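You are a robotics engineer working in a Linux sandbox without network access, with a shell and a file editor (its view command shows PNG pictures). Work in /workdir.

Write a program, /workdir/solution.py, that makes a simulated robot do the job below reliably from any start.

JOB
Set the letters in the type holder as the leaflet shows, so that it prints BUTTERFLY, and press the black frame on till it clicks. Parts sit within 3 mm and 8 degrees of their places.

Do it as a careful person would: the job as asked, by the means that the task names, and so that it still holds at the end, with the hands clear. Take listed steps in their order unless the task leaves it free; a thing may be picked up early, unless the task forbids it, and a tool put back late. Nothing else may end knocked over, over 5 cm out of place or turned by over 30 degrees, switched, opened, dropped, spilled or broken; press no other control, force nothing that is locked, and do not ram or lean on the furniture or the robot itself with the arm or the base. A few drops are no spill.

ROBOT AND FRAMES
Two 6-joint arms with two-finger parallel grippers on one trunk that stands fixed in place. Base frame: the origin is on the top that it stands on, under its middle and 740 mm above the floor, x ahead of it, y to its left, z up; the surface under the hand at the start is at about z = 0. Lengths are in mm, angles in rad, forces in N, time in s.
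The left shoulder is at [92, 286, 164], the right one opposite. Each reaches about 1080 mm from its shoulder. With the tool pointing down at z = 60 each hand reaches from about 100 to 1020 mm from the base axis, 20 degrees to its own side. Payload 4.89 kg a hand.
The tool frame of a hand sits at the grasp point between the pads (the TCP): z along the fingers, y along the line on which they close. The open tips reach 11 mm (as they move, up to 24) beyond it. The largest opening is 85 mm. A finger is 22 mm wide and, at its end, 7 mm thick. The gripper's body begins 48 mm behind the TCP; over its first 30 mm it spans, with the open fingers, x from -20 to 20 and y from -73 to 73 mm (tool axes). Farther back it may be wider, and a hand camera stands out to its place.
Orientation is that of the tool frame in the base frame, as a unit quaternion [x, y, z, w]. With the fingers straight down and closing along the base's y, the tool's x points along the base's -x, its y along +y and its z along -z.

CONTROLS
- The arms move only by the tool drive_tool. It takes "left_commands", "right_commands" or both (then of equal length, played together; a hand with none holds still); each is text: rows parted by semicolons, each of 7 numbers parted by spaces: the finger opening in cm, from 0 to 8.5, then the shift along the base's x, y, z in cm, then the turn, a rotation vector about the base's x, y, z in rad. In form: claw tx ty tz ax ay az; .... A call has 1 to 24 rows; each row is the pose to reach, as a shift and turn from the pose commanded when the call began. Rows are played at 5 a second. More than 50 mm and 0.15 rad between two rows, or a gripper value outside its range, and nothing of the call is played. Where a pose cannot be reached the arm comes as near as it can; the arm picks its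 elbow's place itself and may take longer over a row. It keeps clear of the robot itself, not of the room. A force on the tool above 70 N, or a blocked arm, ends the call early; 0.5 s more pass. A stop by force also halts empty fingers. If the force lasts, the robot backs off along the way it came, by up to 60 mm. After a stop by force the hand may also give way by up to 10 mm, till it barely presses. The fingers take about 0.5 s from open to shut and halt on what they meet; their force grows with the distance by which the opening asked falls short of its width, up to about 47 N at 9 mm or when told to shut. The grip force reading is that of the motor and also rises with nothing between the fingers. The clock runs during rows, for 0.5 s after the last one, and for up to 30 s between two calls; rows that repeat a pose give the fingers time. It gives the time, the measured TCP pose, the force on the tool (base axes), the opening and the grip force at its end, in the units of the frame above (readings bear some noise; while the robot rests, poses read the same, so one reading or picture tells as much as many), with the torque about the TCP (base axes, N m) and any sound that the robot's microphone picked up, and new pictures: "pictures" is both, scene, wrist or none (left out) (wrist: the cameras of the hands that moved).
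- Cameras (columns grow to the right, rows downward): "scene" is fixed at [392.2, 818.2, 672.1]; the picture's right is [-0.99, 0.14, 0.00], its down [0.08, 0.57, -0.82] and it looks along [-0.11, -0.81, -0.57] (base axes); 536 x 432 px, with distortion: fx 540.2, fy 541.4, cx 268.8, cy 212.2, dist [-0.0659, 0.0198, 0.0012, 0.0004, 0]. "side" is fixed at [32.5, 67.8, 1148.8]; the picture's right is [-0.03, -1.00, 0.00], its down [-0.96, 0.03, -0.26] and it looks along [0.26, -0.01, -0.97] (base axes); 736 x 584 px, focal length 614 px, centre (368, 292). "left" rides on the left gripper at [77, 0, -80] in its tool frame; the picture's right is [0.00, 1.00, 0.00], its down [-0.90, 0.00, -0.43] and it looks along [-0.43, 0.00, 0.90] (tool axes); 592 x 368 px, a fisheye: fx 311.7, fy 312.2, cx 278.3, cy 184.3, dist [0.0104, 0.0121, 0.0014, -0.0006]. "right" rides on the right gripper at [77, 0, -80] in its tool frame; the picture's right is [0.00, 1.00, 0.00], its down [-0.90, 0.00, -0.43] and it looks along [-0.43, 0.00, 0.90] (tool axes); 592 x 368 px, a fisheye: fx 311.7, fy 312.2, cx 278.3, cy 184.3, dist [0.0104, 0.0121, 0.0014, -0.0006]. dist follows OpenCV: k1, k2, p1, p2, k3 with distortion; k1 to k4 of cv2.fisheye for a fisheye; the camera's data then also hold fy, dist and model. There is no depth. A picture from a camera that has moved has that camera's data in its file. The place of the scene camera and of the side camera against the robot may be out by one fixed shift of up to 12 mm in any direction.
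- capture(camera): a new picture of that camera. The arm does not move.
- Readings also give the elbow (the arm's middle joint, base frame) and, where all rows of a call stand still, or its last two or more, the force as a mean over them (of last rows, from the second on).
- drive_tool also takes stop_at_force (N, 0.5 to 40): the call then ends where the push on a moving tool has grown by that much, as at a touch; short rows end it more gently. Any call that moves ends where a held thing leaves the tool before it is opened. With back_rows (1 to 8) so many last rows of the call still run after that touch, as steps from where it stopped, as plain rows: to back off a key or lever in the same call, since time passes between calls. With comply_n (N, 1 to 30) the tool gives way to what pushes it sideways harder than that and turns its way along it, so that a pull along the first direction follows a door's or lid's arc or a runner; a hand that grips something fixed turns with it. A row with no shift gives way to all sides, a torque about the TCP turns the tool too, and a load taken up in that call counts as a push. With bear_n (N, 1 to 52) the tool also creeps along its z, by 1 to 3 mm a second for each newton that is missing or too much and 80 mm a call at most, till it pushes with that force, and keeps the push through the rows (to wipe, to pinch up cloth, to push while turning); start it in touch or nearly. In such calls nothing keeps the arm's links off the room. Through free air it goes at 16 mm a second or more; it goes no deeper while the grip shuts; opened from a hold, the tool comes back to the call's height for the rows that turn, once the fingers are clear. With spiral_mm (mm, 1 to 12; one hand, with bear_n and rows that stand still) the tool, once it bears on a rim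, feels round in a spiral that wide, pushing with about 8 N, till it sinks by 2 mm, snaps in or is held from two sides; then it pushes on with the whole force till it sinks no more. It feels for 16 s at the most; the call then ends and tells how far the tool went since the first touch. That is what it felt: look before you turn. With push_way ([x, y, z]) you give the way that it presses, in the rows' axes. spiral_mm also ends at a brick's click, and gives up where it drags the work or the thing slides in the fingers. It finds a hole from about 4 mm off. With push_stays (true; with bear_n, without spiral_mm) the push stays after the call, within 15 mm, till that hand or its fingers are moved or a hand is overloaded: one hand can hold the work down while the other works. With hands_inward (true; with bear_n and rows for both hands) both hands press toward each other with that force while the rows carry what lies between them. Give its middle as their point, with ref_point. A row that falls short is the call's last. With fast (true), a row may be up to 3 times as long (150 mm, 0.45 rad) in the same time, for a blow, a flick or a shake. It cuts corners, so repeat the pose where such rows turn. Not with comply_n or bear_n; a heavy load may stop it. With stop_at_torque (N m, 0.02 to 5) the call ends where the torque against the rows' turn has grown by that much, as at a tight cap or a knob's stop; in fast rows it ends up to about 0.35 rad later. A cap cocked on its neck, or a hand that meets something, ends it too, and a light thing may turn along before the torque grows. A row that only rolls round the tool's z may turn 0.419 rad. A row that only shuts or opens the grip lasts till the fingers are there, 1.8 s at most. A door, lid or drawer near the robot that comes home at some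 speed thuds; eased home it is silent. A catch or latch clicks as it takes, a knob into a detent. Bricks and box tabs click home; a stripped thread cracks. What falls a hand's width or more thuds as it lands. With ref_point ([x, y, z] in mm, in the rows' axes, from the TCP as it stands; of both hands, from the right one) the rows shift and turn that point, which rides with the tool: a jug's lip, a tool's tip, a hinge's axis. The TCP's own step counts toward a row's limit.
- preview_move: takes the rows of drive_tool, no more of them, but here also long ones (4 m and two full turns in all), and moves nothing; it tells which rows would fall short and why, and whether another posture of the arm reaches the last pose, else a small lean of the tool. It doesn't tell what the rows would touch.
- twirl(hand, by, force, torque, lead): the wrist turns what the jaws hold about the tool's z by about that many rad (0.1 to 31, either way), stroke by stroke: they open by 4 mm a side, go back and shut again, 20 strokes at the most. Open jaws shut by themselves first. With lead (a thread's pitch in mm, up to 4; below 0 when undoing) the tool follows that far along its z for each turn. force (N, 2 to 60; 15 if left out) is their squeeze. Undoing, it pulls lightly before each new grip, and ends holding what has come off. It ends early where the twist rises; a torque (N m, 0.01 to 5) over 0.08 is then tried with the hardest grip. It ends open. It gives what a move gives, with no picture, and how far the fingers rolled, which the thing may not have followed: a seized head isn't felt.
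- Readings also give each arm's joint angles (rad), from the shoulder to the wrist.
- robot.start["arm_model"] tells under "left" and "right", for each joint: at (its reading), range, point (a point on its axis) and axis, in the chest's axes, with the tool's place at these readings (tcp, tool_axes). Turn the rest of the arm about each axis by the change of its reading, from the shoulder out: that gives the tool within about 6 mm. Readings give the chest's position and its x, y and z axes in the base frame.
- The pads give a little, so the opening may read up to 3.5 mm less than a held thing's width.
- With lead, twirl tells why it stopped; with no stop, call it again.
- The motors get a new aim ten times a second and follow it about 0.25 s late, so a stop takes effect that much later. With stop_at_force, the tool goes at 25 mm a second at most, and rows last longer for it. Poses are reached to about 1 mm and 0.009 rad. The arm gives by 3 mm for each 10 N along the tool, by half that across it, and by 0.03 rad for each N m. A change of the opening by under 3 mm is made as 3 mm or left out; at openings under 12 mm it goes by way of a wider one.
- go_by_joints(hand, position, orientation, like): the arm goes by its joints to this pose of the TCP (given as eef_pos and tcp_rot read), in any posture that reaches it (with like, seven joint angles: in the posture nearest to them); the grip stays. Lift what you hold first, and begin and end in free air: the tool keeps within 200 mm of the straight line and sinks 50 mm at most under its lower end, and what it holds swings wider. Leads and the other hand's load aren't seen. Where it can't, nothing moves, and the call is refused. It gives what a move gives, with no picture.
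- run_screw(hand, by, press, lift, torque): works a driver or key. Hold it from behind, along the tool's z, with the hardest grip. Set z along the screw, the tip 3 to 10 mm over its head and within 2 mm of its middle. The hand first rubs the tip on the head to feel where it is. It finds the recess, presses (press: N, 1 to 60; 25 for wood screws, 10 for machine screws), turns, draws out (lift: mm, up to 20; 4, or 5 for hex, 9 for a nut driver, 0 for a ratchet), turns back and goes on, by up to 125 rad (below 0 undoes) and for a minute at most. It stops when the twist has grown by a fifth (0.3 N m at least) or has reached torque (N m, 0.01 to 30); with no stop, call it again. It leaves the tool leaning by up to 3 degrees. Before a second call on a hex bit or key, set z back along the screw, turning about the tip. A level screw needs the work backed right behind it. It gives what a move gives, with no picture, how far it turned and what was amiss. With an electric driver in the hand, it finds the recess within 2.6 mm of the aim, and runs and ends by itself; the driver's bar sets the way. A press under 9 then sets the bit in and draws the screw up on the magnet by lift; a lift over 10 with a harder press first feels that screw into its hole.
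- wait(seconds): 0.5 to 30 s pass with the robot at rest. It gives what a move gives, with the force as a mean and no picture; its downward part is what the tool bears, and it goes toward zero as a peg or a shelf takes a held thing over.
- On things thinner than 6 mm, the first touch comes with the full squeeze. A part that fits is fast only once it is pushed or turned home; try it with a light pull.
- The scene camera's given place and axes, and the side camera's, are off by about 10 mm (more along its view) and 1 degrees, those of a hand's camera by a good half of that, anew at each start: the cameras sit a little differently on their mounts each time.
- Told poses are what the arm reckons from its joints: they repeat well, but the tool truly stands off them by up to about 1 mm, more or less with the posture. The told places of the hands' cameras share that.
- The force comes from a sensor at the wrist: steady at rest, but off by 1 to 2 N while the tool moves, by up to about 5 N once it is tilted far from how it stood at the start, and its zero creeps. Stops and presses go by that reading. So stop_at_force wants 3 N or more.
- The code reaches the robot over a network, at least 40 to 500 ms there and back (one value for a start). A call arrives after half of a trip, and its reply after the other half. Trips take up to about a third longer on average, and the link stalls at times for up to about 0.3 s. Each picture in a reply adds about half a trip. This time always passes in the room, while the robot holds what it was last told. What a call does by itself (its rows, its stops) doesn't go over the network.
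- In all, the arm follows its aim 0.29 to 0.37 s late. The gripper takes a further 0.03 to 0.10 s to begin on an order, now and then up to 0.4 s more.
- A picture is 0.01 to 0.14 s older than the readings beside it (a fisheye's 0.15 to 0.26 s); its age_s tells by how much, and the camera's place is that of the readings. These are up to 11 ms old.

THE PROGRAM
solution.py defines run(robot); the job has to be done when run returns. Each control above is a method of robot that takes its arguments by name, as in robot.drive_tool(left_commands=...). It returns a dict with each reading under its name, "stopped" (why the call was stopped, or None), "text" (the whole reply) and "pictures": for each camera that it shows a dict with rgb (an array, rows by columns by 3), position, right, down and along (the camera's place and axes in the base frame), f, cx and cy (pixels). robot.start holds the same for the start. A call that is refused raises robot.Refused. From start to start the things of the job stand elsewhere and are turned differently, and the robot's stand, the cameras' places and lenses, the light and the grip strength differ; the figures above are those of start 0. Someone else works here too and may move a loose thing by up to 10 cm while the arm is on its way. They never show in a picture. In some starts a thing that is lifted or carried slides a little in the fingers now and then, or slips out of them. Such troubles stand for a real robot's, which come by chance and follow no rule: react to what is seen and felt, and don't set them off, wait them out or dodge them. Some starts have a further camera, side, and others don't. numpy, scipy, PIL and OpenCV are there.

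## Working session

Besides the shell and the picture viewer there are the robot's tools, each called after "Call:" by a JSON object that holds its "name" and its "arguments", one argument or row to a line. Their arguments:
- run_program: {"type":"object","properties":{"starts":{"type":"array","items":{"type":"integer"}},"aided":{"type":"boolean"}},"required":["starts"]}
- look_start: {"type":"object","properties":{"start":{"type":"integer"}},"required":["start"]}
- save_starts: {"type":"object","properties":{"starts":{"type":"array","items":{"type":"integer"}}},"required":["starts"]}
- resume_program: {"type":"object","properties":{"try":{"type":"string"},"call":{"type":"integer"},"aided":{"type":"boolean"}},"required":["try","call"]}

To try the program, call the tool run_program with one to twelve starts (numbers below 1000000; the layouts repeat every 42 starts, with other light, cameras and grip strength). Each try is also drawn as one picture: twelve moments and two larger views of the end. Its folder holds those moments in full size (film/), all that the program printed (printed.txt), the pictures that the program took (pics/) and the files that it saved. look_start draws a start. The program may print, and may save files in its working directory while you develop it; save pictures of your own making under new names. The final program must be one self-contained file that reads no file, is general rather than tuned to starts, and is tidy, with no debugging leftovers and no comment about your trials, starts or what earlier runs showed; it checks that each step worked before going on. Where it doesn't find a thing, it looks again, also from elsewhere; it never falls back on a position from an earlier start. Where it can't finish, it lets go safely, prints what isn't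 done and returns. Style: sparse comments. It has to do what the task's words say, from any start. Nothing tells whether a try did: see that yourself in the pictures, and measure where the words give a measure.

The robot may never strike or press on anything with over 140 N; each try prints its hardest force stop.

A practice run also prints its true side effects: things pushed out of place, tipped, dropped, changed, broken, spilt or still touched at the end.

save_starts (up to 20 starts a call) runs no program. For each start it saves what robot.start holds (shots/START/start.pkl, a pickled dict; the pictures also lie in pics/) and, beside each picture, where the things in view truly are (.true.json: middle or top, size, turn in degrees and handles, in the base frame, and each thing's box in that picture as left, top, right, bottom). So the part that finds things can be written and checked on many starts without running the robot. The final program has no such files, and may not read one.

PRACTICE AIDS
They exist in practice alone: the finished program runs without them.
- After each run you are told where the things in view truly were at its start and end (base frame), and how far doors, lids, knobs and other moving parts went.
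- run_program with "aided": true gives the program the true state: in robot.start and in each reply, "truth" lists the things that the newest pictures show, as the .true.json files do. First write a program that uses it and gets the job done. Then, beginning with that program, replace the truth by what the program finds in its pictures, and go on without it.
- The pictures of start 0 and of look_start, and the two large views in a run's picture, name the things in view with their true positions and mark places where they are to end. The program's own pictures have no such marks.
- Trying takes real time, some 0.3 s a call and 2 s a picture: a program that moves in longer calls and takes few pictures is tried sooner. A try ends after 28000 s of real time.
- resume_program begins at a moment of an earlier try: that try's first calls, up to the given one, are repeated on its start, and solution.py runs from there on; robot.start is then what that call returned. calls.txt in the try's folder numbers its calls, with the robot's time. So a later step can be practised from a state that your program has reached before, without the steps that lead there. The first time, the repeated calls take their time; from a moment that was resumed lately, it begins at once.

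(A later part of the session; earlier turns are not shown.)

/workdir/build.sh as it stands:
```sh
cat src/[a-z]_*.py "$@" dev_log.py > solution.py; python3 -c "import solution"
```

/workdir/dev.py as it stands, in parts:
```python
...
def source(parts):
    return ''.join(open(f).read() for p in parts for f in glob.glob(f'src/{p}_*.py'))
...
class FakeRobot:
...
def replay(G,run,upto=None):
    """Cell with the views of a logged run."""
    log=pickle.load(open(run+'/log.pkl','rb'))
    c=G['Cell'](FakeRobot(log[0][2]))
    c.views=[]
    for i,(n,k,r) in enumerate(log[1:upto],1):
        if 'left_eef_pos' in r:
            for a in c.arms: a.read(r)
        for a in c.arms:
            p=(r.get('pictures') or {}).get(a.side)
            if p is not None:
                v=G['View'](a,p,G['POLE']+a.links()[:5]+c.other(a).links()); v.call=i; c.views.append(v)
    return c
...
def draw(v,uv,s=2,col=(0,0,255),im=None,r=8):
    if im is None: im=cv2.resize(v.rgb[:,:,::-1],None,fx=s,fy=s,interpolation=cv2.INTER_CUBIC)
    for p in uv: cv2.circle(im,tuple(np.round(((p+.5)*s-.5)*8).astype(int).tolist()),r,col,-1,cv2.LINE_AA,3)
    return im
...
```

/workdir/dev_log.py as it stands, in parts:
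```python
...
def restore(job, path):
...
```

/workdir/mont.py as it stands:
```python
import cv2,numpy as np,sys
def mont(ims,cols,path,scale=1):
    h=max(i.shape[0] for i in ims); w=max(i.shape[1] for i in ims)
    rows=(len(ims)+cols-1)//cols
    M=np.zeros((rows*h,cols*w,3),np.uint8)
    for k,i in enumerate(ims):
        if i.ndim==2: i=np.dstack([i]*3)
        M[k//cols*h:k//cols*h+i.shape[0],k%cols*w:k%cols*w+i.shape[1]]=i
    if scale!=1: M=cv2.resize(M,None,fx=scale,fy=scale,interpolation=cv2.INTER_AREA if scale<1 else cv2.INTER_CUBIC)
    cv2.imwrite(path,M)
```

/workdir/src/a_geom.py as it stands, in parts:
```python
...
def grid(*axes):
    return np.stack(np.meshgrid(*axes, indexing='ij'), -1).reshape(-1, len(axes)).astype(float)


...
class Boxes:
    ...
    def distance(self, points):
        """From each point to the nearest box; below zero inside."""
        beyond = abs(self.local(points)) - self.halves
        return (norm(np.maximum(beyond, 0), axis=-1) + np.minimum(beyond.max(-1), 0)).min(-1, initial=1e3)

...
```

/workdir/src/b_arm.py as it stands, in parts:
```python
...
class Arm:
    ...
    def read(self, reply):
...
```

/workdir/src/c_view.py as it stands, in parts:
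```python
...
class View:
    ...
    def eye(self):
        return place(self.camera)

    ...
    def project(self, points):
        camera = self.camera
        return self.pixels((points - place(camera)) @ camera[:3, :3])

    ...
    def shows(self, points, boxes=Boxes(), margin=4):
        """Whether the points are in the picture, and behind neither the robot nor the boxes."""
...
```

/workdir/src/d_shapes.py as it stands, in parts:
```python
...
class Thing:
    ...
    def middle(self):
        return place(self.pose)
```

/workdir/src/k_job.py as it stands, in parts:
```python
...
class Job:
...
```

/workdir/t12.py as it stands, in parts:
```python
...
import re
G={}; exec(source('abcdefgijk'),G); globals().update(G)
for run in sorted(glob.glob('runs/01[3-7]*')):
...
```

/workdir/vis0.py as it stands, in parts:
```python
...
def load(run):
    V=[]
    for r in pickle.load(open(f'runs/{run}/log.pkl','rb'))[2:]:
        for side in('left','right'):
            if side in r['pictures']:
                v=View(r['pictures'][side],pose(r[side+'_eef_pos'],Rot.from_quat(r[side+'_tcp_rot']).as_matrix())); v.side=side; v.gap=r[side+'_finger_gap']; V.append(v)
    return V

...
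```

Call:
{"name": "run_program", "arguments": {
  "starts": [85,86,87,89,91,92]
}}

```text
start 85: the program ran to its end; ended at 673 s after 248 calls; force stops 0; side effects: none; picture: runs/020_start85/film.png
truly, at the start (base frame, mm): letter b stamp middle [308.0, 444.0, 19.0], turned 18.0 degrees; letter u stamp middle [93.0, -207.0, 15.0], turned -178.0 degrees; letter t stamp middle [84.0, 221.0, 15.0], turned 93.0 degrees; letter t stamp middle [270.0, -115.0, 23.0], turned -27.0 degrees; letter e stamp middle [363.0, 277.0, 23.0], turned 74.0 degrees; letter r stamp middle [199.0, 206.0, 23.0], turned -57.0 degrees; letter f stamp middle [143.0, -82.0, 11.0], turned 65.0 degrees; letter l stamp middle [206.0, 301.0, 23.0], turned 47.0 degrees; letter y stamp middle [331.0, 323.0, 23.0], turned 52.0 degrees; clamp frame middle [392.0, -220.0, 21.0], turned -92.0 degrees; stamp leaflet middle [568.0, 95.0, 133.0], turned -89.0 degrees; floral fabric middle [337.0, 580.0, 24.0], its own corners [[270.0, 670.0, 5.0], [211.0, 574.0, 0.0], [350.0, 491.0, 26.0], [460.0, 493.0, 1.0]], 23% lying open; letter a stamp middle [307.0, 378.0, 23.0], turned -90.0 degrees; letter board middle [307.0, 308.0, 4.0], turned -90.0 degrees; type holder middle [267.0, 53.0, 16.0], turned -90.0 degrees; letter p stamp middle [307.0, 238.0, 23.0], turned -83.0 degrees
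truly, at the end (base frame, mm): letter b stamp middle [267.0, -17.0, 37.0], turned -89.0 degrees; letter u stamp middle [267.0, 0.0, 37.0], turned -90.0 degrees; letter t stamp middle [266.0, 34.0, 37.0], turned -90.0 degrees; letter t stamp middle [267.0, 17.0, 37.0], turned -90.0 degrees; letter e stamp middle [267.0, 52.0, 37.0], turned -90.0 degrees; letter r stamp middle [267.0, 69.0, 37.0], turned -91.0 degrees; letter f stamp middle [267.0, 86.0, 37.0], turned -90.0 degrees; letter l stamp middle [267.0, 104.0, 37.0], turned -90.0 degrees; letter y stamp middle [267.0, 120.0, 37.0], turned -90.0 degrees; clamp frame middle [344.0, 52.0, 4.0], turned -90.0 degrees; type holder middle [267.0, 52.0, 16.0], turned -90.0 degrees; letter v stamp middle [300.0, -156.0, 23.0], turned -87.0 degrees; stamp leaflet middle [568.0, 95.0, 133.0], turned -89.0 degrees; letter p stamp middle [307.0, 238.0, 23.0], turned -83.0 degrees; type board middle [312.0, -216.0, 9.0], turned -92.0 degrees; letter board middle [307.0, 308.0, 4.0], turned -90.0 degrees
Not done (the frame does not click on): the frame is not on.
calls 249 real 771 cpu 145

start 86: the program ran to its end; ended at 584 s after 223 calls; force stops 0; side effects: none; picture: runs/020_start86/film.png
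truly, at the start (base frame, mm): letter b stamp middle [410.0, 291.0, 23.0], turned 19.0 degrees; letter u stamp middle [82.0, -280.0, 15.0], turned 48.0 degrees; letter t stamp middle [227.0, 409.0, 7.0], turned 134.0 degrees; letter t stamp middle [398.0, -236.0, 23.0], turned 49.0 degrees; letter e stamp middle [359.0, 385.0, 23.0], turned -173.0 degrees; letter r stamp middle [160.0, 170.0, 15.0], turned -32.0 degrees; letter f stamp middle [214.0, -126.0, 15.0], turned -26.0 degrees; letter l stamp middle [254.0, 124.0, 15.0], turned 68.0 degrees; letter y stamp middle [469.0, 253.0, 23.0], turned 107.0 degrees; clamp frame middle [458.0, -258.0, 21.0], turned -88.0 degrees; floral fabric middle [387.0, 530.0, 24.0], its own corners [[320.0, 620.0, 5.0], [261.0, 524.0, 0.0], [400.0, 441.0, 26.0], [510.0, 443.0, 1.0]], 23% lying open; type holder middle [317.0, 3.0, 16.0], turned -90.0 degrees; letter a stamp middle [352.0, 337.0, 23.0], turned -87.0 degrees; stamp leaflet middle [624.0, 6.0, 133.0], turned -90.0 degrees; letter p stamp middle [360.0, 198.0, 23.0], turned -80.0 degrees; letter board middle [356.0, 268.0, 4.0], turned -87.0 degrees
truly, at the end (base frame, mm): letter b stamp middle [316.0, -66.0, 37.0], turned -90.0 degrees; letter u stamp middle [316.0, -49.0, 37.0], turned -90.0 degrees; letter t stamp middle [316.0, -15.0, 37.0], turned -90.0 degrees; letter t stamp middle [316.0, -32.0, 37.0], turned -90.0 degrees; letter e stamp middle [316.0, 3.0, 37.0], turned -90.0 degrees; letter r stamp middle [316.0, 20.0, 37.0], turned -90.0 degrees; letter f stamp middle [316.0, 37.0, 37.0], turned -90.0 degrees; letter l stamp middle [316.0, 55.0, 37.0], turned -90.0 degrees; letter y stamp middle [316.0, 72.0, 37.0], turned -90.0 degrees; clamp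 frame middle [316.0, 3.0, 36.0], turned -90.0 degrees; type holder middle [316.0, 3.0, 16.0], turned -90.0 degrees; letter p stamp middle [360.0, 198.0, 23.0], turned -80.0 degrees; letter v stamp middle [362.0, -201.0, 23.0], turned -83.0 degrees; stamp leaflet middle [624.0, 6.0, 133.0], turned -90.0 degrees; letter board middle [356.0, 268.0, 4.0], turned -87.0 degrees; type board middle [378.0, -261.0, 9.0], turned -88.0 degrees
BUTTERFLY is set, and the frame has clicked on.
calls 224 real 645 cpu 80

start 87: the program ran to its end; ended at 569 s after 174 calls; force stops 0; side effects: none; picture: runs/020_start87/film.png
truly, at the start (base frame, mm): letter b stamp middle [374.0, 46.0, 23.0], turned 39.0 degrees; letter u stamp middle [188.0, -373.0, 15.0], turned 70.0 degrees; letter t stamp middle [256.0, 20.0, 7.0], turned -34.0 degrees; letter t stamp middle [476.0, -225.0, 7.0], turned -118.0 degrees; letter e stamp middle [480.0, 11.0, 7.0], turned 88.0 degrees; letter r stamp middle [246.0, 92.0, 23.0], turned 17.0 degrees; letter f stamp middle [243.0, -306.0, 23.0], turned 79.0 degrees; letter l stamp middle [148.0, 26.0, 15.0], turned 9.0 degrees; letter y stamp middle [345.0, 127.0, 23.0], turned -90.0 degrees; clamp frame middle [444.0, -368.0, 21.0], turned -91.0 degrees; stamp leaflet middle [630.0, -107.0, 133.0], turned -91.0 degrees; letter p stamp middle [364.0, 90.0, 23.0], turned -89.0 degrees; letter a stamp middle [378.0, 230.0, 23.0], turned -96.0 degrees; letter v stamp middle [351.0, -306.0, 23.0], turned -86.0 degrees; letter board middle [371.0, 160.0, 4.0], turned -96.0 degrees; type board middle [364.0, -367.0, 9.0], turned -91.0 degrees
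truly, at the end (base frame, mm): letter b stamp middle [317.0, -165.0, 37.0], turned -90.0 degrees; letter u stamp middle [317.0, -148.0, 37.0], turned -90.0 degrees; letter t stamp middle [206.0, 28.0, 7.0], turned -75.0 degrees; letter t stamp middle [317.0, -131.0, 37.0], turned -90.0 degrees; letter e stamp middle [480.0, 11.0, 7.0], turned 88.0 degrees; letter r stamp middle [246.0, 92.0, 23.0], turned 17.0 degrees; letter f stamp middle [243.0, -306.0, 23.0], turned 79.0 degrees; letter l stamp middle [148.0, 26.0, 15.0], turned 9.0 degrees; letter y stamp middle [345.0, 127.0, 23.0], turned -90.0 degrees; clamp frame middle [444.0, -368.0, 21.0], turned -91.0 degrees; floral fabric middle [386.0, 430.0, 24.0], its own corners [[320.0, 520.0, 5.0], [261.0, 424.0, 0.0], [400.0, 341.0, 26.0], [510.0, 343.0, 1.0]], 23% lying open; letter a stamp middle [378.0, 230.0, 23.0], turned -96.0 degrees; letter board middle [371.0, 160.0, 4.0], turned -96.0 degrees; letter p stamp middle [364.0, 90.0, 23.0], turned -89.0 degrees
Not done (no stamp T is to be seen): the letters TERFLY are not set, and the frame is not on.
calls 175 real 730 cpu 211

start 89: the program ran to its end; ended at 476 s after 175 calls; force stops 0; side effects: none; picture: runs/020_start89/film.png
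truly, at the start (base frame, mm): letter b stamp middle [470.0, 390.0, 23.0], turned -151.0 degrees; letter u stamp middle [286.0, -239.0, 23.0], turned 52.0 degrees; letter t stamp middle [211.0, 220.0, 7.0], turned -121.0 degrees; letter t stamp middle [362.0, -371.0, 23.0], turned -8.0 degrees; letter e stamp middle [412.0, 182.0, 23.0], turned -149.0 degrees; letter r stamp middle [108.0, 155.0, 15.0], turned -55.0 degrees; letter f stamp middle [194.0, -219.0, 15.0], turned 63.0 degrees; letter l stamp middle [237.0, 130.0, 15.0], turned 43.0 degrees; letter y stamp middle [451.0, 129.0, 15.0], turned 49.0 degrees; clamp frame middle [453.0, -281.0, 21.0], turned -94.0 degrees; stamp leaflet middle [627.0, 3.0, 133.0], turned -90.0 degrees; letter a stamp middle [351.0, 345.0, 23.0], turned -84.0 degrees; floral fabric middle [387.0, 530.0, 24.0], its own corners [[320.0, 620.0, 5.0], [261.0, 524.0, 0.0], [400.0, 441.0, 26.0], [510.0, 443.0, 1.0]], 23% lying open; letter board middle [359.0, 275.0, 4.0], turned -84.0 degrees; letter p stamp middle [367.0, 205.0, 23.0], turned -77.0 degrees; type holder middle [317.0, 3.0, 16.0], turned -90.0 degrees
truly, at the end (base frame, mm): letter b stamp middle [316.0, -66.0, 37.0], turned -90.0 degrees; letter u stamp middle [316.0, -49.0, 37.0], turned -90.0 degrees; letter t stamp middle [316.0, -14.0, 37.0], turned -91.0 degrees; letter t stamp middle [316.0, -32.0, 37.0], turned -90.0 degrees; letter e stamp middle [316.0, 2.0, 37.0], turned -90.0 degrees; letter r stamp middle [316.0, 20.0, 37.0], turned -91.0 degrees; letter f stamp middle [316.0, 37.0, 37.0], turned -91.0 degrees; letter l stamp middle [316.0, 54.0, 37.0], turned -91.0 degrees; letter y stamp middle [316.0, 71.0, 37.0], turned -91.0 degrees;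 clamp frame middle [316.0, 3.0, 36.0], turned -90.0 degrees; type holder middle [316.0, 3.0, 16.0], turned -90.0 degrees; letter p stamp middle [367.0, 205.0, 23.0], turned -77.0 degrees; letter v stamp middle [363.0, -214.0, 23.0], turned -89.0 degrees; stamp leaflet middle [627.0, 3.0, 133.0], turned -90.0 degrees; letter board middle [359.0, 275.0, 4.0], turned -84.0 degrees; type board middle [373.0, -275.0, 9.0], turned -94.0 degrees
BUTTERFLY is set, and the frame has clicked on.
calls 176 real 555 cpu 75

start 91: the program ran to its end; ended at 647 s after 200 calls; force stops 0; side effects: none; picture: runs/020_start91/film.png
truly, at the start (base frame, mm): letter b stamp middle [228.0, 353.0, 23.0], turned -116.0 degrees; letter u stamp middle [56.0, -225.0, 15.0], turned 80.0 degrees; letter t stamp middle [182.0, 265.0, 23.0], turned -159.0 degrees; letter t stamp middle [369.0, -133.0, 23.0], turned -12.0 degrees; letter e stamp middle [347.0, 214.0, 23.0], turned 109.0 degrees; letter r stamp middle [94.0, 283.0, 11.0], turned -96.0 degrees; letter f stamp middle [79.0, -113.0, 15.0], turned 140.0 degrees; letter l stamp middle [174.0, 334.0, 23.0], turned 101.0 degrees; letter y stamp middle [437.0, 297.0, 11.0], turned 92.0 degrees; clamp frame middle [323.0, -228.0, 21.0], turned -89.0 degrees; stamp leaflet middle [522.0, 8.0, 133.0], turned -89.0 degrees; floral fabric middle [287.0, 580.0, 24.0], its own corners [[220.0, 670.0, 5.0], [161.0, 574.0, 0.0], [300.0, 491.0, 26.0], [410.0, 493.0, 1.0]], 23% lying open; type holder middle [217.0, 53.0, 16.0], turned -90.0 degrees; journal leaflet middle [489.0, 989.0, 93.0], turned -90.0 degrees; letter p stamp middle [270.0, 222.0, 23.0], turned -81.0 degrees; letter v stamp middle [227.0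, -170.0, 23.0], turned -84.0 degrees
truly, at the end (base frame, mm): letter b stamp middle [216.0, -15.0, 37.0], turned -90.0 degrees; letter u stamp middle [216.0, 2.0, 37.0], turned -90.0 degrees; letter t stamp middle [216.0, 36.0, 37.0], turned -90.0 degrees; letter t stamp middle [216.0, 19.0, 37.0], turned -90.0 degrees; letter e stamp middle [216.0, 54.0, 37.0], turned -91.0 degrees; letter r stamp middle [94.0, 283.0, 11.0], turned -96.0 degrees; letter f stamp middle [79.0, -113.0, 15.0], turned 140.0 degrees; letter l stamp middle [174.0, 334.0, 23.0], turned 101.0 degrees; letter y stamp middle [437.0, 297.0, 11.0], turned 92.0 degrees; clamp frame middle [323.0, -228.0, 21.0], turned -89.0 degrees; floral fabric middle [287.0, 580.0, 24.0], its own corners [[221.0, 670.0, 5.0], [161.0, 574.0, 0.0], [300.0, 491.0, 26.0], [410.0, 493.0, 1.0]], 23% lying open; letter a stamp middle [267.0, 362.0, 23.0], turned -88.0 degrees; letter board middle [269.0, 292.0, 4.0], turned -88.0 degrees; journal leaflet middle [489.0, 989.0, 93.0], turned -90.0 degrees
Not done (no stamp R is to be seen): the letters RFLY are not set, and the frame is not on.
calls 201 real 755 cpu 177

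start 92: the program ran to its end; ended at 441 s after 169 calls; force stops 0; side effects: none; picture: runs/020_start92/film.png
truly, at the start (base frame, mm): letter b stamp middle [449.0, 127.0, 23.0], turned 76.0 degrees; letter u stamp middle [233.0, -393.0, 23.0], turned 74.0 degrees; letter t stamp middle [116.0, 105.0, 15.0], turned 151.0 degrees; letter t stamp middle [339.0, -377.0, 23.0], turned 143.0 degrees; letter e stamp middle [372.0, 151.0, 23.0], turned -106.0 degrees; letter r stamp middle [182.0, 315.0, 23.0], turned 174.0 degrees; letter f stamp middle [226.0, -230.0, 23.0], turned -26.0 degrees; letter l stamp middle [230.0, 313.0, 23.0], turned 92.0 degrees; letter y stamp middle [309.0, 318.0, 23.0], turned -140.0 degrees; clamp frame middle [397.0, -318.0, 21.0], turned -91.0 degrees; stamp leaflet middle [581.0, -61.0, 133.0], turned -91.0 degrees; floral fabric middle [337.0, 480.0, 24.0], its own corners [[270.0, 570.0, 5.0], [211.0, 474.0, 0.0], [350.0, 391.0, 26.0], [460.0, 393.0, 1.0]], 23% lying open; letter v stamp middle [303.0, -256.0, 23.0], turned -86.0 degrees; type holder middle [267.0, -47.0, 16.0], turned -90.0 degrees; type board middle [317.0, -316.0, 9.0], turned -91.0 degrees; letter a stamp middle [305.0, 280.0, 23.0], turned -84.0 degrees
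truly, at the end (base frame, mm): letter b stamp middle [266.0, -116.0, 37.0], turned -90.0 degrees; letter u stamp middle [266.0, -99.0, 37.0], turned -90.0 degrees; letter t stamp middle [266.0, -81.0, 37.0], turned -90.0 degrees; letter t stamp middle [266.0, -64.0, 37.0], turned -92.0 degrees; letter e stamp middle [266.0, -47.0, 37.0], turned -90.0 degrees; letter r stamp middle [266.0, -30.0, 37.0], turned -88.0 degrees; letter f stamp middle [266.0, -13.0, 37.0], turned -90.0 degrees; letter l stamp middle [266.0, 4.0, 37.0], turned -90.0 degrees; letter y stamp middle [266.0, 21.0, 37.0], turned -90.0 degrees; clamp frame middle [266.0, -47.0, 36.0], turned -90.0 degrees; type holder middle [266.0, -47.0, 16.0], turned -90.0 degrees; letter p stamp middle [320.0, 141.0, 23.0], turned -77.0 degrees; letter v stamp middle [303.0, -256.0, 23.0], turned -86.0 degrees; stamp leaflet middle [581.0, -61.0, 133.0], turned -91.0 degrees; letter board middle [312.0, 210.0, 4.0], turned -84.0 degrees; type board middle [317.0, -316.0, 9.0], turned -91.0 degrees
BUTTERFLY is set, and the frame has clicked on.
calls 170 real 521 cpu 66
```

```bash
cd /workdir; cat > nn.sh <<'E'
# brief notes of a run
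grep -v -E "^[0-9]+ [0-9]+s (holder|hold|gap|seen|sits|down \(0, 0\) .* -?[0-3]\.[0-9 ]*\]$|put|press|frame 0)" runs/$1/notes.txt | sed 's/np.int64//; s/  */ /g' | cut -c1-${2:-150}
E
tail -32 runs/020_start85/notes.txt | sed 's/  */ /g' | cut -c1-140; echo; bash nn.sh 020_start87 | tail -32; echo;  bash nn.sh 020_start91 | tail -32
```

```text
214 565s sits L 0.52 0.94 [-0.12 0.25 -0.01 0.02 -0.01 0. ]
214 565s > Y Y [330.76 322.56 23.44] 0 ('right', 0.7, -1) False
215 570s seen Y 0.68 0.98 [ 0.43 0.16 0. 0. -0. 0.01]
217 576s gap 17.90
219 584s holder 0.66 [ 0.09 0.16 -0.85 0. 0. 0. ]
219 584s holder 0.66 [ 0.09 0.16 -0.85 0. 0. 0. ]
219 584s hold [0.68 0.68] [ 0.29 -0.06 -0.24 -0.01 -0. -0. ]
221 588s holder 0.62 [ 0.01 -0.33 0.98 -0. -0. 0. ]
221 588s hold [0.73 0.73] [-0.3 -0.22 -0.37 0. 0.01 0. ]
223 591s down (0, 0) [-0.23 -0.22 0.5 ]
225 595s holder 0.68 [-0.23 -0.15 0.1 -0. 0. -0. ]
225 595s sits Y 0.45 0.96 [-0.31 -0.17 0.04 0. 0. -0. ]
227 598s frame 0.60 [ 0.19 0.11 0.04 -0. 0. -0. ]
227 598s > frame [ 392.44 -219.62 16.82] -1.61 ('right', 0.7, 0)
229 602s frame 0.62 [-0.3 -0.3 0.02 -0. -0. 0. ]
231 606s gap 41.90
233 612s holder 0.76 [ 0.17 0.03 -0.9 -0. 0. 0. ]
233 612s holder 0.76 [ 0.18 0.03 -0.92 -0. 0. 0. ]
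233 612s hold [0.84 0.84] [ 0.01 -0.08 -0.05 -0. 0.01 -0. ]
234 613s STOP stopped in row 2 (right hand): the held thing left the tool; the commanded pose is now the
234 613s left 33.30
237 617s lost [266.6 51.8 119.5]
238 620s frame search 0.67 [344.44 52.3 -1.16]
239 628s trouble no arm can take the frame
240 631s frame search 0.67 [344.2 51.62 -0.89]
241 639s trouble no arm can take the frame
242 642s frame search 0.67 [344.87 51.62 -1.88]
243 650s trouble no arm can take the frame
244 652s frame search 0.68 [344.3 51.81 -0.96]
245 660s trouble no arm can take the frame
246 663s frame search 0.68 [344.57 51.62 -0.95]
247 671s trouble no arm can take the frame

138 441s search T ?378,408:0.45 ?493,394:0.51 L398,479:0.49 ?446,435:0.39 ?381,450:0.45 ?436,413:0.43 ?361,434:0.46 ?473,372:0.46 ?417,410:0.42 ?441,3
139 445s search T ?378,408:0.45 ?493,394:0.51 L398,479:0.49 ?446,435:0.39 ?381,450:0.45 ?436,413:0.43 ?361,434:0.46 ?473,372:0.46 ?417,410:0.42 ?441,3
140 448s search T ?378,408:0.45 ?493,394:0.51 L398,479:0.49 ?446,435:0.39 ?381,450:0.45 ?436,413:0.43 ?361,434:0.46 ?473,372:0.46 ?417,410:0.42 ?441,3
141 452s search T ?378,408:0.45 ?493,394:0.51 L398,479:0.49 ?446,435:0.39 ?381,450:0.45 ?436,413:0.43 ?361,434:0.46 ?473,372:0.46 ?417,410:0.42 ?441,3
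142 456s search T ?378,408:0.45 ?493,394:0.51 L398,479:0.49 ?446,435:0.39 ?381,450:0.45 ?436,413:0.43 ?361,434:0.46 ?417,410:0.42 ?441,373:0.51 ?295,4
143 461s search T ?378,408:0.45 ?493,394:0.51 L398,479:0.49 ?446,435:0.39 ?381,450:0.45 ?436,413:0.43 ?361,434:0.46 ?417,410:0.42 ?441,373:0.51 ?295,4
144 465s search T ?378,408:0.45 ?493,394:0.51 L398,479:0.49 ?446,435:0.39 ?381,450:0.45 ?436,413:0.43 ?361,434:0.46 ?417,410:0.42 ?441,373:0.51 ?295,4
145 469s search T ?378,408:0.45 ?493,394:0.51 L398,479:0.49 ?446,435:0.39 ?381,450:0.45 ?436,413:0.43 ?361,434:0.46 ?417,410:0.42 ?441,373:0.51 ?295,4
147 474s search T ?378,408:0.45 ?493,394:0.51 L398,479:0.49 ?446,435:0.39 ?381,450:0.45 ?436,413:0.43 ?361,434:0.46 ?417,410:0.42 ?441,373:0.51 ?295,4
148 478s search T ?378,408:0.45 ?493,394:0.51 L398,479:0.49 ?446,435:0.39 ?381,450:0.45 ?436,413:0.43 ?361,434:0.46 ?417,410:0.42 ?441,373:0.51 ?295,4
149 482s search T ?378,408:0.45 ?493,394:0.51 L398,479:0.49 ?446,435:0.39 ?381,450:0.45 ?436,413:0.43 ?361,434:0.46 ?417,410:0.42 ?441,373:0.51 ?295,4
150 486s search T ?378,408:0.45 ?493,394:0.51 L398,479:0.49 ?446,435:0.39 ?381,450:0.45 ?436,413:0.43 ?361,434:0.46 ?417,410:0.42 ?441,373:0.51 ?295,4
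151 491s search T ?378,408:0.45 ?493,394:0.51 L398,479:0.49 ?446,435:0.39 ?381,450:0.45 ?436,413:0.43 ?417,410:0.42 ?441,373:0.51 ?295,448:0.48 ?366,4
152 495s search T ?378,408:0.45 ?493,394:0.51 L398,479:0.49 ?446,435:0.39 ?381,450:0.45 ?436,413:0.43 ?417,410:0.42 ?441,373:0.51 ?295,448:0.48 ?366,4
153 499s search T ?378,408:0.45 ?493,394:0.51 L398,479:0.49 ?446,435:0.39 ?381,450:0.45 ?436,413:0.43 ?417,410:0.42 ?441,373:0.51 ?295,448:0.48 ?366,4
154 503s search T ?378,408:0.45 ?493,394:0.51 L398,479:0.49 ?446,435:0.39 ?381,450:0.45 ?436,413:0.43 ?417,410:0.42 ?441,373:0.51 ?295,448:0.48 ?366,4
155 507s search T ?378,408:0.45 ?493,394:0.51 L398,479:0.49 ?446,435:0.39 ?381,450:0.45 ?436,413:0.43 ?417,410:0.42 ?441,373:0.51 ?295,448:0.48 ?366,4
156 510s search T ?378,408:0.45 ?493,394:0.51 L398,479:0.49 ?446,435:0.39 ?381,450:0.45 ?436,413:0.43 ?417,410:0.42 ?441,373:0.51 ?295,448:0.48 ?366,4
157 514s search T ?378,408:0.45 ?493,394:0.51 L398,479:0.49 ?446,435:0.39 ?381,450:0.45 ?436,413:0.43 ?417,410:0.42 ?441,373:0.51 ?295,448:0.48 ?366,4
159 520s search T ?378,408:0.45 ?493,394:0.51 L398,479:0.49 ?446,435:0.39 ?381,450:0.45 ?436,413:0.43 ?417,410:0.42 ?441,373:0.51 ?295,448:0.48 ?366,4
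161 525s search T ?378,408:0.45 ?493,394:0.51 L398,479:0.49 ?446,435:0.39 ?381,450:0.45 ?436,413:0.43 ?417,410:0.42 ?441,373:0.51 ?295,448:0.48 ?366,4
162 529s search T ?378,408:0.45 ?493,394:0.51 L398,479:0.49 ?446,435:0.39 ?381,450:0.45 ?436,413:0.43 ?417,410:0.42 ?441,373:0.51 ?295,448:0.48 ?366,4
163 533s search T ?378,408:0.45 ?493,394:0.51 L398,479:0.49 ?446,435:0.39 ?381,450:0.45 ?436,413:0.43 ?417,410:0.42 ?441,373:0.51 ?295,448:0.48 ?366,4
164 537s search T ?378,408:0.45 ?493,394:0.51 L398,479:0.49 ?446,435:0.39 ?381,450:0.45 ?436,413:0.43 ?417,410:0.42 ?441,373:0.51 ?295,448:0.48 ?366,4
165 541s search T ?378,408:0.45 ?493,394:0.51 L398,479:0.49 ?446,435:0.39 ?381,450:0.45 ?436,413:0.43 ?417,410:0.42 ?441,373:0.51 ?295,448:0.48 ?361,4
166 544s search T ?378,408:0.45 ?493,394:0.51 L398,479:0.49 ?446,435:0.39 ?381,450:0.45 ?436,413:0.43 ?417,410:0.42 ?441,373:0.51 ?295,448:0.48 ?361,4
167 547s search T ?378,408:0.45 ?493,394:0.51 L398,479:0.49 ?446,435:0.39 ?381,450:0.45 ?436,413:0.43 ?417,410:0.42 ?441,373:0.51 ?295,448:0.48 ?361,4
168 551s search T ?378,408:0.45 ?493,394:0.51 L398,479:0.49 ?446,435:0.39 ?381,450:0.45 ?436,413:0.43 ?417,410:0.42 ?441,373:0.51 ?295,448:0.48 ?361,4
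169 554s search T ?378,408:0.45 ?493,394:0.51 L398,479:0.49 ?446,435:0.39 ?381,450:0.45 ?436,413:0.43 ?417,410:0.42 ?441,373:0.51 ?295,448:0.48 ?361,4
171 559s search T ?378,408:0.45 ?493,394:0.51 L398,479:0.49 ?446,435:0.39 ?381,450:0.45 ?436,413:0.43 ?417,410:0.42 ?441,373:0.51 ?295,448:0.48 ?361,4
172 562s search T ?378,408:0.45 ?493,394:0.51 L398,479:0.49 ?446,435:0.39 ?381,450:0.45 ?436,413:0.43 ?417,410:0.42 ?441,373:0.51 ?295,448:0.48 ?361,4
173 566s search T ?378,408:0.45 ?493,394:0.51 L398,479:0.49 ?446,435:0.39 ?381,450:0.45 ?436,413:0.43 ?417,410:0.42 ?441,373:0.51 ?295,448:0.48 ?361,4

164 518s search R L172,332:0.64 ?96,282:0.53 Y437,297:0.79 ?292,625:0.45 ?265,575:0.46 ?372,571:0.46 ?319,563:0.54 ?333,506:0.46 ?345,592:0.54 ?405,54
165 521s search R L172,332:0.64 ?96,282:0.53 Y437,297:0.79 ?292,625:0.45 ?265,575:0.46 ?372,571:0.46 ?319,563:0.54 ?333,506:0.46 ?345,592:0.54 ?405,54
166 525s search R L172,332:0.64 ?96,282:0.53 Y437,297:0.79 ?292,625:0.45 ?265,575:0.46 ?372,571:0.46 ?319,563:0.54 ?333,506:0.46 ?345,592:0.54 ?405,54
167 528s search R L172,332:0.64 ?96,282:0.53 Y437,297:0.79 ?292,625:0.45 ?265,575:0.46 ?372,571:0.46 ?319,563:0.54 ?333,506:0.46 ?345,592:0.54 ?405,54
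168 533s search R L172,332:0.64 ?96,282:0.53 Y437,297:0.79 ?292,625:0.45 ?265,575:0.46 ?372,571:0.46 ?319,563:0.54 ?333,506:0.46 ?345,592:0.54 ?405,54
169 536s search R L172,332:0.64 ?96,282:0.53 Y437,297:0.79 ?292,625:0.45 ?265,575:0.46 ?372,571:0.46 ?319,563:0.54 ?333,506:0.46 ?345,592:0.54 ?405,54
170 540s search R L172,332:0.64 ?96,282:0.53 Y437,297:0.79 ?292,625:0.45 ?265,575:0.46 ?372,571:0.46 ?319,563:0.54 ?333,506:0.46 ?345,592:0.54 ?405,54
171 544s search R L172,332:0.64 ?96,282:0.53 Y437,297:0.79 ?292,625:0.45 ?265,575:0.46 ?372,571:0.46 ?319,563:0.54 ?333,506:0.46 ?345,592:0.54 ?405,54
172 547s search R L172,332:0.64 ?96,282:0.53 Y437,297:0.79 ?292,625:0.45 ?265,575:0.46 ?372,571:0.46 ?319,563:0.54 ?333,506:0.46 ?345,592:0.54 ?405,54
173 551s search R L172,332:0.64 ?96,282:0.53 Y437,297:0.79 ?292,625:0.45 ?265,575:0.46 ?372,571:0.46 ?319,563:0.54 ?333,506:0.46 ?345,592:0.54 ?405,54
174 555s search R L172,332:0.64 ?96,282:0.53 Y437,297:0.79 ?292,625:0.45 ?265,575:0.46 ?372,571:0.46 ?319,563:0.54 ?333,506:0.46 ?345,592:0.54 ?405,54
175 559s search R L172,332:0.64 ?96,282:0.53 Y437,297:0.79 ?292,625:0.45 ?265,575:0.46 ?372,571:0.46 ?319,563:0.54 ?333,506:0.46 ?345,592:0.54 ?405,54
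176 564s search R L172,332:0.64 ?96,282:0.53 Y437,297:0.79 ?292,625:0.45 ?265,575:0.46 ?372,571:0.46 ?319,563:0.54 ?333,506:0.46 ?345,592:0.54 ?405,54
177 567s search R L172,332:0.64 ?96,282:0.53 Y437,297:0.79 ?292,625:0.45 ?265,575:0.46 ?372,571:0.46 ?319,563:0.54 ?333,506:0.46 ?345,592:0.54 ?405,54
178 572s search R L172,332:0.64 ?96,282:0.53 Y437,297:0.79 ?292,625:0.45 ?265,575:0.46 ?372,571:0.46 ?319,563:0.54 ?333,506:0.46 ?345,592:0.54 ?405,54
179 576s search R L172,332:0.64 ?96,282:0.53 Y437,297:0.79 ?292,625:0.45 ?265,575:0.46 ?372,571:0.46 ?319,563:0.54 ?333,506:0.46 ?345,592:0.54 ?405,54
180 580s search R L172,332:0.64 ?96,282:0.53 Y437,297:0.79 ?292,625:0.45 ?265,575:0.46 ?372,571:0.46 ?319,563:0.54 ?333,506:0.46 ?345,592:0.54 ?405,54
181 583s search R L172,332:0.64 ?96,282:0.53 Y437,297:0.79 ?292,625:0.45 ?265,575:0.46 ?372,571:0.46 ?319,563:0.54 ?333,506:0.46 ?345,592:0.54 ?405,54
182 587s search R L172,332:0.64 ?96,282:0.53 Y437,297:0.79 ?292,625:0.45 ?265,575:0.46 ?372,571:0.46 ?319,563:0.54 ?333,506:0.46 ?345,592:0.54 ?405,54
183 591s search R L172,332:0.64 ?96,282:0.53 Y437,297:0.79 ?292,625:0.45 ?265,575:0.46 ?372,571:0.46 ?319,563:0.54 ?333,506:0.46 ?345,592:0.54 ?405,54
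184 595s search R L172,332:0.64 ?96,282:0.53 Y437,297:0.79 ?292,625:0.45 ?265,575:0.46 ?372,571:0.46 ?319,563:0.54 ?333,506:0.46 ?345,592:0.54 ?405,54
185 599s search R L172,332:0.64 ?96,282:0.53 Y437,297:0.79 ?292,625:0.45 ?265,575:0.46 ?372,571:0.46 ?319,563:0.54 ?333,506:0.46 ?345,592:0.54 ?405,54
186 602s search R L172,332:0.64 ?96,282:0.53 Y437,297:0.79 ?292,625:0.45 ?265,575:0.46 ?372,571:0.46 ?319,563:0.54 ?333,506:0.46 ?345,592:0.54 ?405,54
187 606s search R L172,332:0.64 ?96,282:0.53 Y437,297:0.79 ?292,625:0.45 ?265,575:0.46 ?372,571:0.46 ?319,563:0.54 ?333,506:0.46 ?345,592:0.54 ?405,54
188 610s search R L172,332:0.64 ?96,282:0.53 Y437,297:0.79 ?292,625:0.45 ?372,571:0.46 ?319,563:0.54 ?333,506:0.46 ?345,592:0.54 ?405,541:0.50 ?384,54
189 614s search R L172,332:0.64 ?96,282:0.53 Y437,297:0.79 ?292,625:0.45 ?372,571:0.46 ?319,563:0.54 ?333,506:0.46 ?345,592:0.54 ?405,541:0.50 ?384,54
190 617s search R L172,332:0.64 ?96,282:0.53 Y437,297:0.79 ?292,625:0.45 ?372,571:0.46 ?319,563:0.54 ?333,506:0.46 ?345,592:0.54 ?405,541:0.50 ?384,54
193 626s search R L172,332:0.64 ?96,282:0.53 Y437,297:0.79 ?292,625:0.45 ?372,571:0.46 ?319,563:0.54 ?333,506:0.46 ?345,592:0.54 ?405,541:0.50 ?384,54
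196 633s search R L172,332:0.64 ?96,282:0.53 Y437,297:0.79 ?292,625:0.45 ?372,571:0.46 ?319,563:0.54 ?333,506:0.46 ?345,592:0.54 ?405,541:0.50 ?384,54
197 637s search R L172,332:0.64 ?96,282:0.53 Y437,297:0.79 ?292,625:0.45 ?372,571:0.46 ?319,563:0.54 ?333,506:0.46 ?345,592:0.54 ?405,541:0.50 ?384,54
198 641s search R L172,332:0.64 ?96,282:0.53 Y437,297:0.79 ?292,625:0.45 ?372,571:0.46 ?319,563:0.54 ?333,506:0.46 ?345,592:0.54 ?405,541:0.50 ?384,54
199 644s search R L172,332:0.64 ?96,282:0.53 Y437,297:0.79 ?292,625:0.45 ?372,571:0.46 ?319,563:0.54 ?333,506:0.46 ?345,592:0.54 ?405,541:0.50 ?384,54
```

```bash
cd /workdir; cat > t18.py <<'E'
from dev import *
import json
G={}; exec(source('abcdefgijk')+open('dev_log.py').read(),G); globals().update(G)
L=pickle.load(open('runs/020_start85/log.pkl','rb'))
ims=[list(L[i][2]['pictures'].values())[0]['rgb'][:,:,::-1] for i in (233,239)]
for r in 87,91:
    L=pickle.load(open(f'runs/020_start{r}/log.pkl','rb')); job=Job(FakeRobot(L[0][2])); restore(job,f'runs/020_start{r}/state_s.pkl'); s=job.scene
    c=replay(G,f'runs/020_start{r}',40)
    for a,b in zip(c.arms,s.arms): a.mount=b.mount
    cl=[t for t in s.things if not len(t.shape.edges)][0].boxes
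    v=max([v for v in c.views if v.arm.side=='left'],key=lambda v:v.eye[2]+v.eye[1]*.2)
    P=grid(np.arange(100,700,6),np.arange(-700,750,6),[5]); P=P[(cl.distance(P)<0)&v.shows(P)]
    ims.append(draw(v,v.project(P),1,r=4,col=(255,0,0)))
    print(r,[(t.letter,*t.middle[:2].round().astype(int).tolist(),round(float(t.merit),2),round(float(cl.distance(t.middle)))) for t in s.stamps if cl.distance(t.middle)<40])
cv2.imwrite('v/a.png',np.vstack([np.hstack(ims[:2]),np.hstack(ims[2:4])]))
d=[]
for k in range(42):
    T={}
    for f in glob.glob(f'shots/{k}/pics/*.true.json'):
        for t in json.load(open(f))['things']: T[t['name']+str(t['centre'])]=t
    F=[t for t in T.values() if 'fabric' in t['name']]
    if F:
        P=np.array([t['centre'] for t in T.values() if t['name'].endswith(' stamp')])-F[0]['centre']
        d.append((k,*P[np.argmin(norm(P[:,:2],axis=1))][:2].astype(int).tolist()))
print(sorted(d,key=lambda x:np.hypot(*x[1:]))[:8])
E
python3 t18.py; bash nn.sh 020_start87 110 | head -22 | tail -17
```

```text
87 []
91 []
[(12, -35, -107), (30, 41, -112), (17, -33, -125), (1, -29, -136), (27, -4, -139), (18, -41, -136), (10, 36, -138), (2, -28, -145)]
68 215s search T ?475,-224:0.64 ?480,11:0.65
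69 219s search T ?480,11:0.65 ?476,-225:0.65
71 227s search T ?476,-225:0.65
72 232s search T T475,-224:0.90
72 232s > T T [ 475.77 -224.85 6.99] 90 ('right', 0.7, (2527)) [430. -60. 7.]
83 266s > T T [430.11 -60.27 7. ] 90 ('right', 0.7, (1683)) [ 450. -100. 15.5]
93 295s > T T [449.44 -99.97 15.5 ] 0 ('right', 0.7, -1) False
106 326s search T ?492,395:0.52 ?512,358:0.46
107 332s search T ?512,358:0.46 ?442,450:0.49 ?454,359:0.47
108 336s search T ?512,358:0.46 ?454,359:0.47 ?408,398:0.55 ?487,419:0.54 ?396,479:0.51 ?462,413:0.51 ?453,395
109 341s search T ?512,358:0.46 ?454,359:0.47 ?487,419:0.54 ?396,479:0.51 ?462,413:0.51 ?453,395:0.50 ?416,433
110 346s search T ?512,358:0.46 ?454,359:0.47 ?396,479:0.51 ?462,413:0.51 ?453,395:0.50 ?416,433:0.47 ?435,448
111 349s search T ?512,358:0.46 ?454,359:0.47 ?396,479:0.51 ?462,413:0.51 ?453,395:0.50 ?416,433:0.47 ?435,448
112 353s search T ?512,358:0.46 ?454,359:0.47 ?462,413:0.51 ?453,395:0.50 ?416,433:0.47 ?435,448:0.47 ?383,394
113 358s search T ?512,358:0.46 ?454,359:0.47 ?462,413:0.51 ?453,395:0.50 ?416,433:0.47 ?435,448:0.47 ?383,394
114 361s search T ?512,358:0.46 ?454,359:0.47 ?453,395:0.50 ?416,433:0.47 ?435,448:0.47 ?383,394:0.48 ?417,411
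115 364s search T ?512,358:0.46 ?454,359:0.47 ?453,395:0.50 ?416,433:0.47 ?435,448:0.47 ?383,394:0.48 ?417,411
```

View /workdir/v/a.png

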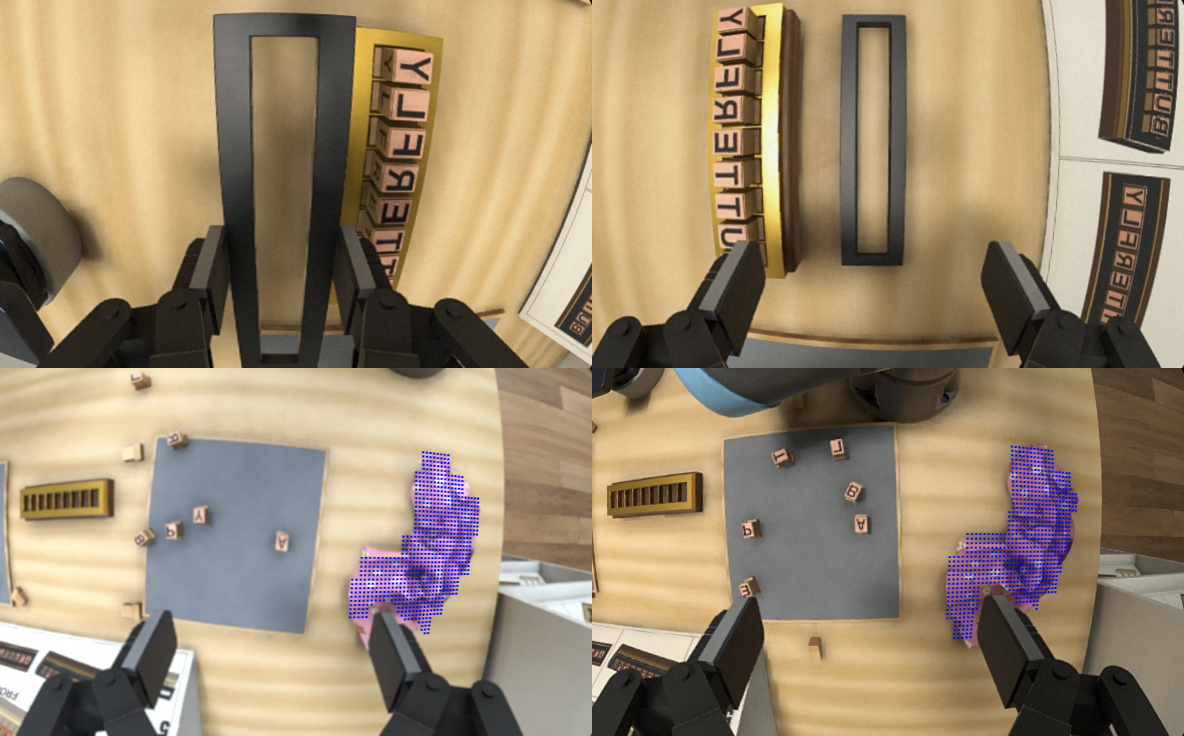

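```bash
cd /workdir; bash nn.sh 020_start87 140 | head -7; bash nn.sh 020_start91 140 | grep -A8 -m1 'search R'; for r in 85 86 89 92; do echo == $r; bash nn.sh 020_start$r 120 | grep -v -E "s > . . .* -1\) False" | head -20; done
```

```text
31 94s survey [317.13 -96.83 -0. ] [ 444.24 -367.91 16.94] True YVRUPAFBL???
31 94s > B B [373.96 45.99 23.45] 0 ('left', 0.7, -1) False
42 152s > U U [ 187.89 -372.2 15.46] 0 ('right', 0.7, (347)) [190. -80. 15.5]
54 180s > U U [189.82 -80.13 15.5 ] 0 ('right', 0.7, -1) False
67 211s search T ?480,11:0.69 ?475,-224:0.64
68 215s search T ?475,-224:0.64 ?480,11:0.65
69 219s search T ?480,11:0.65 ?476,-225:0.65
123 375s search R L172,332:0.64 ?94,282:0.53 ?210,150:0.52 ?437,296:0.59
126 382s search R L172,332:0.64 ?210,150:0.52 ?437,296:0.59 ?96,282:0.59
128 385s search R L172,332:0.64 ?210,150:0.52 ?437,296:0.59 ?96,282:0.53
130 389s search R L172,332:0.64 ?437,296:0.59 ?96,282:0.53
133 400s search R L172,332:0.64 ?96,282:0.53 Y437,297:0.79
136 409s search R L172,332:0.64 ?96,282:0.53 Y437,297:0.79
139 418s search R L172,332:0.64 ?96,282:0.53 Y437,297:0.79 ?354,597:0.51
141 426s search R L172,332:0.64 ?96,282:0.53 Y437,297:0.79 ?315,584:0.54 ?342,596:0.49 ?406,540:0.49 ?349,553:0.48 ?292,625:0.45
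142 431s search R L172,332:0.64 ?96,282:0.53 Y437,297:0.79 ?342,596:0.49 ?406,540:0.49 ?349,553:0.48 ?292,625:0.45 ?318,565:0.52 ?265,575:0.
== 85
31 91s survey [266.96 53.04 -0.03] [ 392.25 -219.72 16.78] True VPLTTYFARUEB
31 91s > B B [307.59 443.49 17.76] 21 ('left', 0.7, (164)) [510. 400. 15.5]
33 124s lost [307.59 443.49 17.76]
34 127s search B ?307,444:0.55 ?373,575:0.52 ?298,591:0.52 ?342,578:0.49
35 134s search B ?373,575:0.52 ?298,591:0.52 ?342,578:0.49 B309,442:0.58
41 146s trouble stopped in row 7 (left hand): the force on the tool changed by as much as was asked; the commanded pose 
41 146s > B B [308.34 443.25 17.81] 23 ('left', 0.7, (164)) [510. 400. 15.5]
62 190s down (0, 0) [0.27 0.07 9.24]
65 194s down (-0.9, 0) [-0.51 0.4 1.37]
128 343s STOP stopped in row 4 (right hand): the held thing left the tool; the commanded pose is now the
128 343s left 9.90
131 347s lost [259.8 86. 119.7]
132 349s search R ?373,575:0.52 ?298,591:0.52 ?342,578:0.49 ?189,149:0.62
133 352s search R ?373,575:0.52 ?298,591:0.52 ?342,578:0.49 ?189,150:0.62
134 357s search R ?298,591:0.52 ?342,578:0.49 ?189,150:0.62 ?353,526:0.53 ?369,566:0.52 ?333,528:0.47
135 363s search R ?298,591:0.52 ?342,578:0.49 ?189,150:0.62 ?369,566:0.52 ?333,528:0.47 ?360,505:0.49 ?405,565:0.45
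136 368s search R ?298,591:0.52 ?342,578:0.49 ?189,150:0.62 ?333,528:0.47 ?360,505:0.49 ?405,565:0.45 ?367,563:0.47
138 372s search R ?342,578:0.49 ?189,150:0.62 ?333,528:0.47 ?360,505:0.49 ?405,565:0.45 ?367,563:0.47 ?309,597:0.49 ?311
139 379s search R ?342,578:0.49 ?333,528:0.47 ?360,505:0.49 ?405,565:0.45 ?367,563:0.47 ?309,597:0.49 ?311,576:0.48 R189
139 379s > R R [189.58 150.15 10.89] 99 ('left', 0.7, (6141)) [150. 20. 15.5]
== 86
33 94s survey [316.71 3.05 0.02] [ 458.06 -258.44 16.94] True ATVYLPUBRFE?
44 151s > U U [ 82. -279.64 15.5 ] 0 ('left', 1.4, (3632)) [150. -20. 15.5]
84 245s search T ?226,409:0.50
86 249s search T T226,409:0.91
86 249s > T T [226.58 409.68 6.99] 90 ('right', 0.7, (819)) [430. 100. 7.]
98 274s > T T [429.55 99.05 7. ] 90 ('left', 0.7, (3576)) [430. 100. 15.5]
184 493s trouble the holder has moved
204 547s > frame [ 458.94 -258.27 16.96] -1.54 ('right', 0.7, 0)
220 580s HEARD snap
222 582s STOP stopped in row 1 (right hand): the held thing left the tool; the commanded pose is now the
== 89
33 96s survey [316.68 2.72 -0.03] [ 452.92 -281.32 16.78] True ATVUYPLBETRF
55 179s down (0, 0) [-0.36 0.53 9.23]
58 184s down (-0.9, 0) [-0.97 -0.05 1.23]
71 213s > T T [210.07 219.5 6.97] 90 ('right', 0.7, (409)) [450. 280. 23.5]
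155 435s > frame [ 452.9 -282.09 16.78] -1.64 ('right', 0.7, 0)
172 472s HEARD snap
== 92
28 88s survey [267.15 -47. -0. ] [ 396.98 -317.81 16.8 ] True YPTETAUBRLVF
116 321s down (0, 0) [-0.3 -0.14 9.67]
119 325s down (-0.9, 0) [-0.88 -0.47 1.18]
150 405s > frame [ 397.02 -317.81 16.81] -1.59 ('right', 0.7, 0)
166 437s HEARD snap
```

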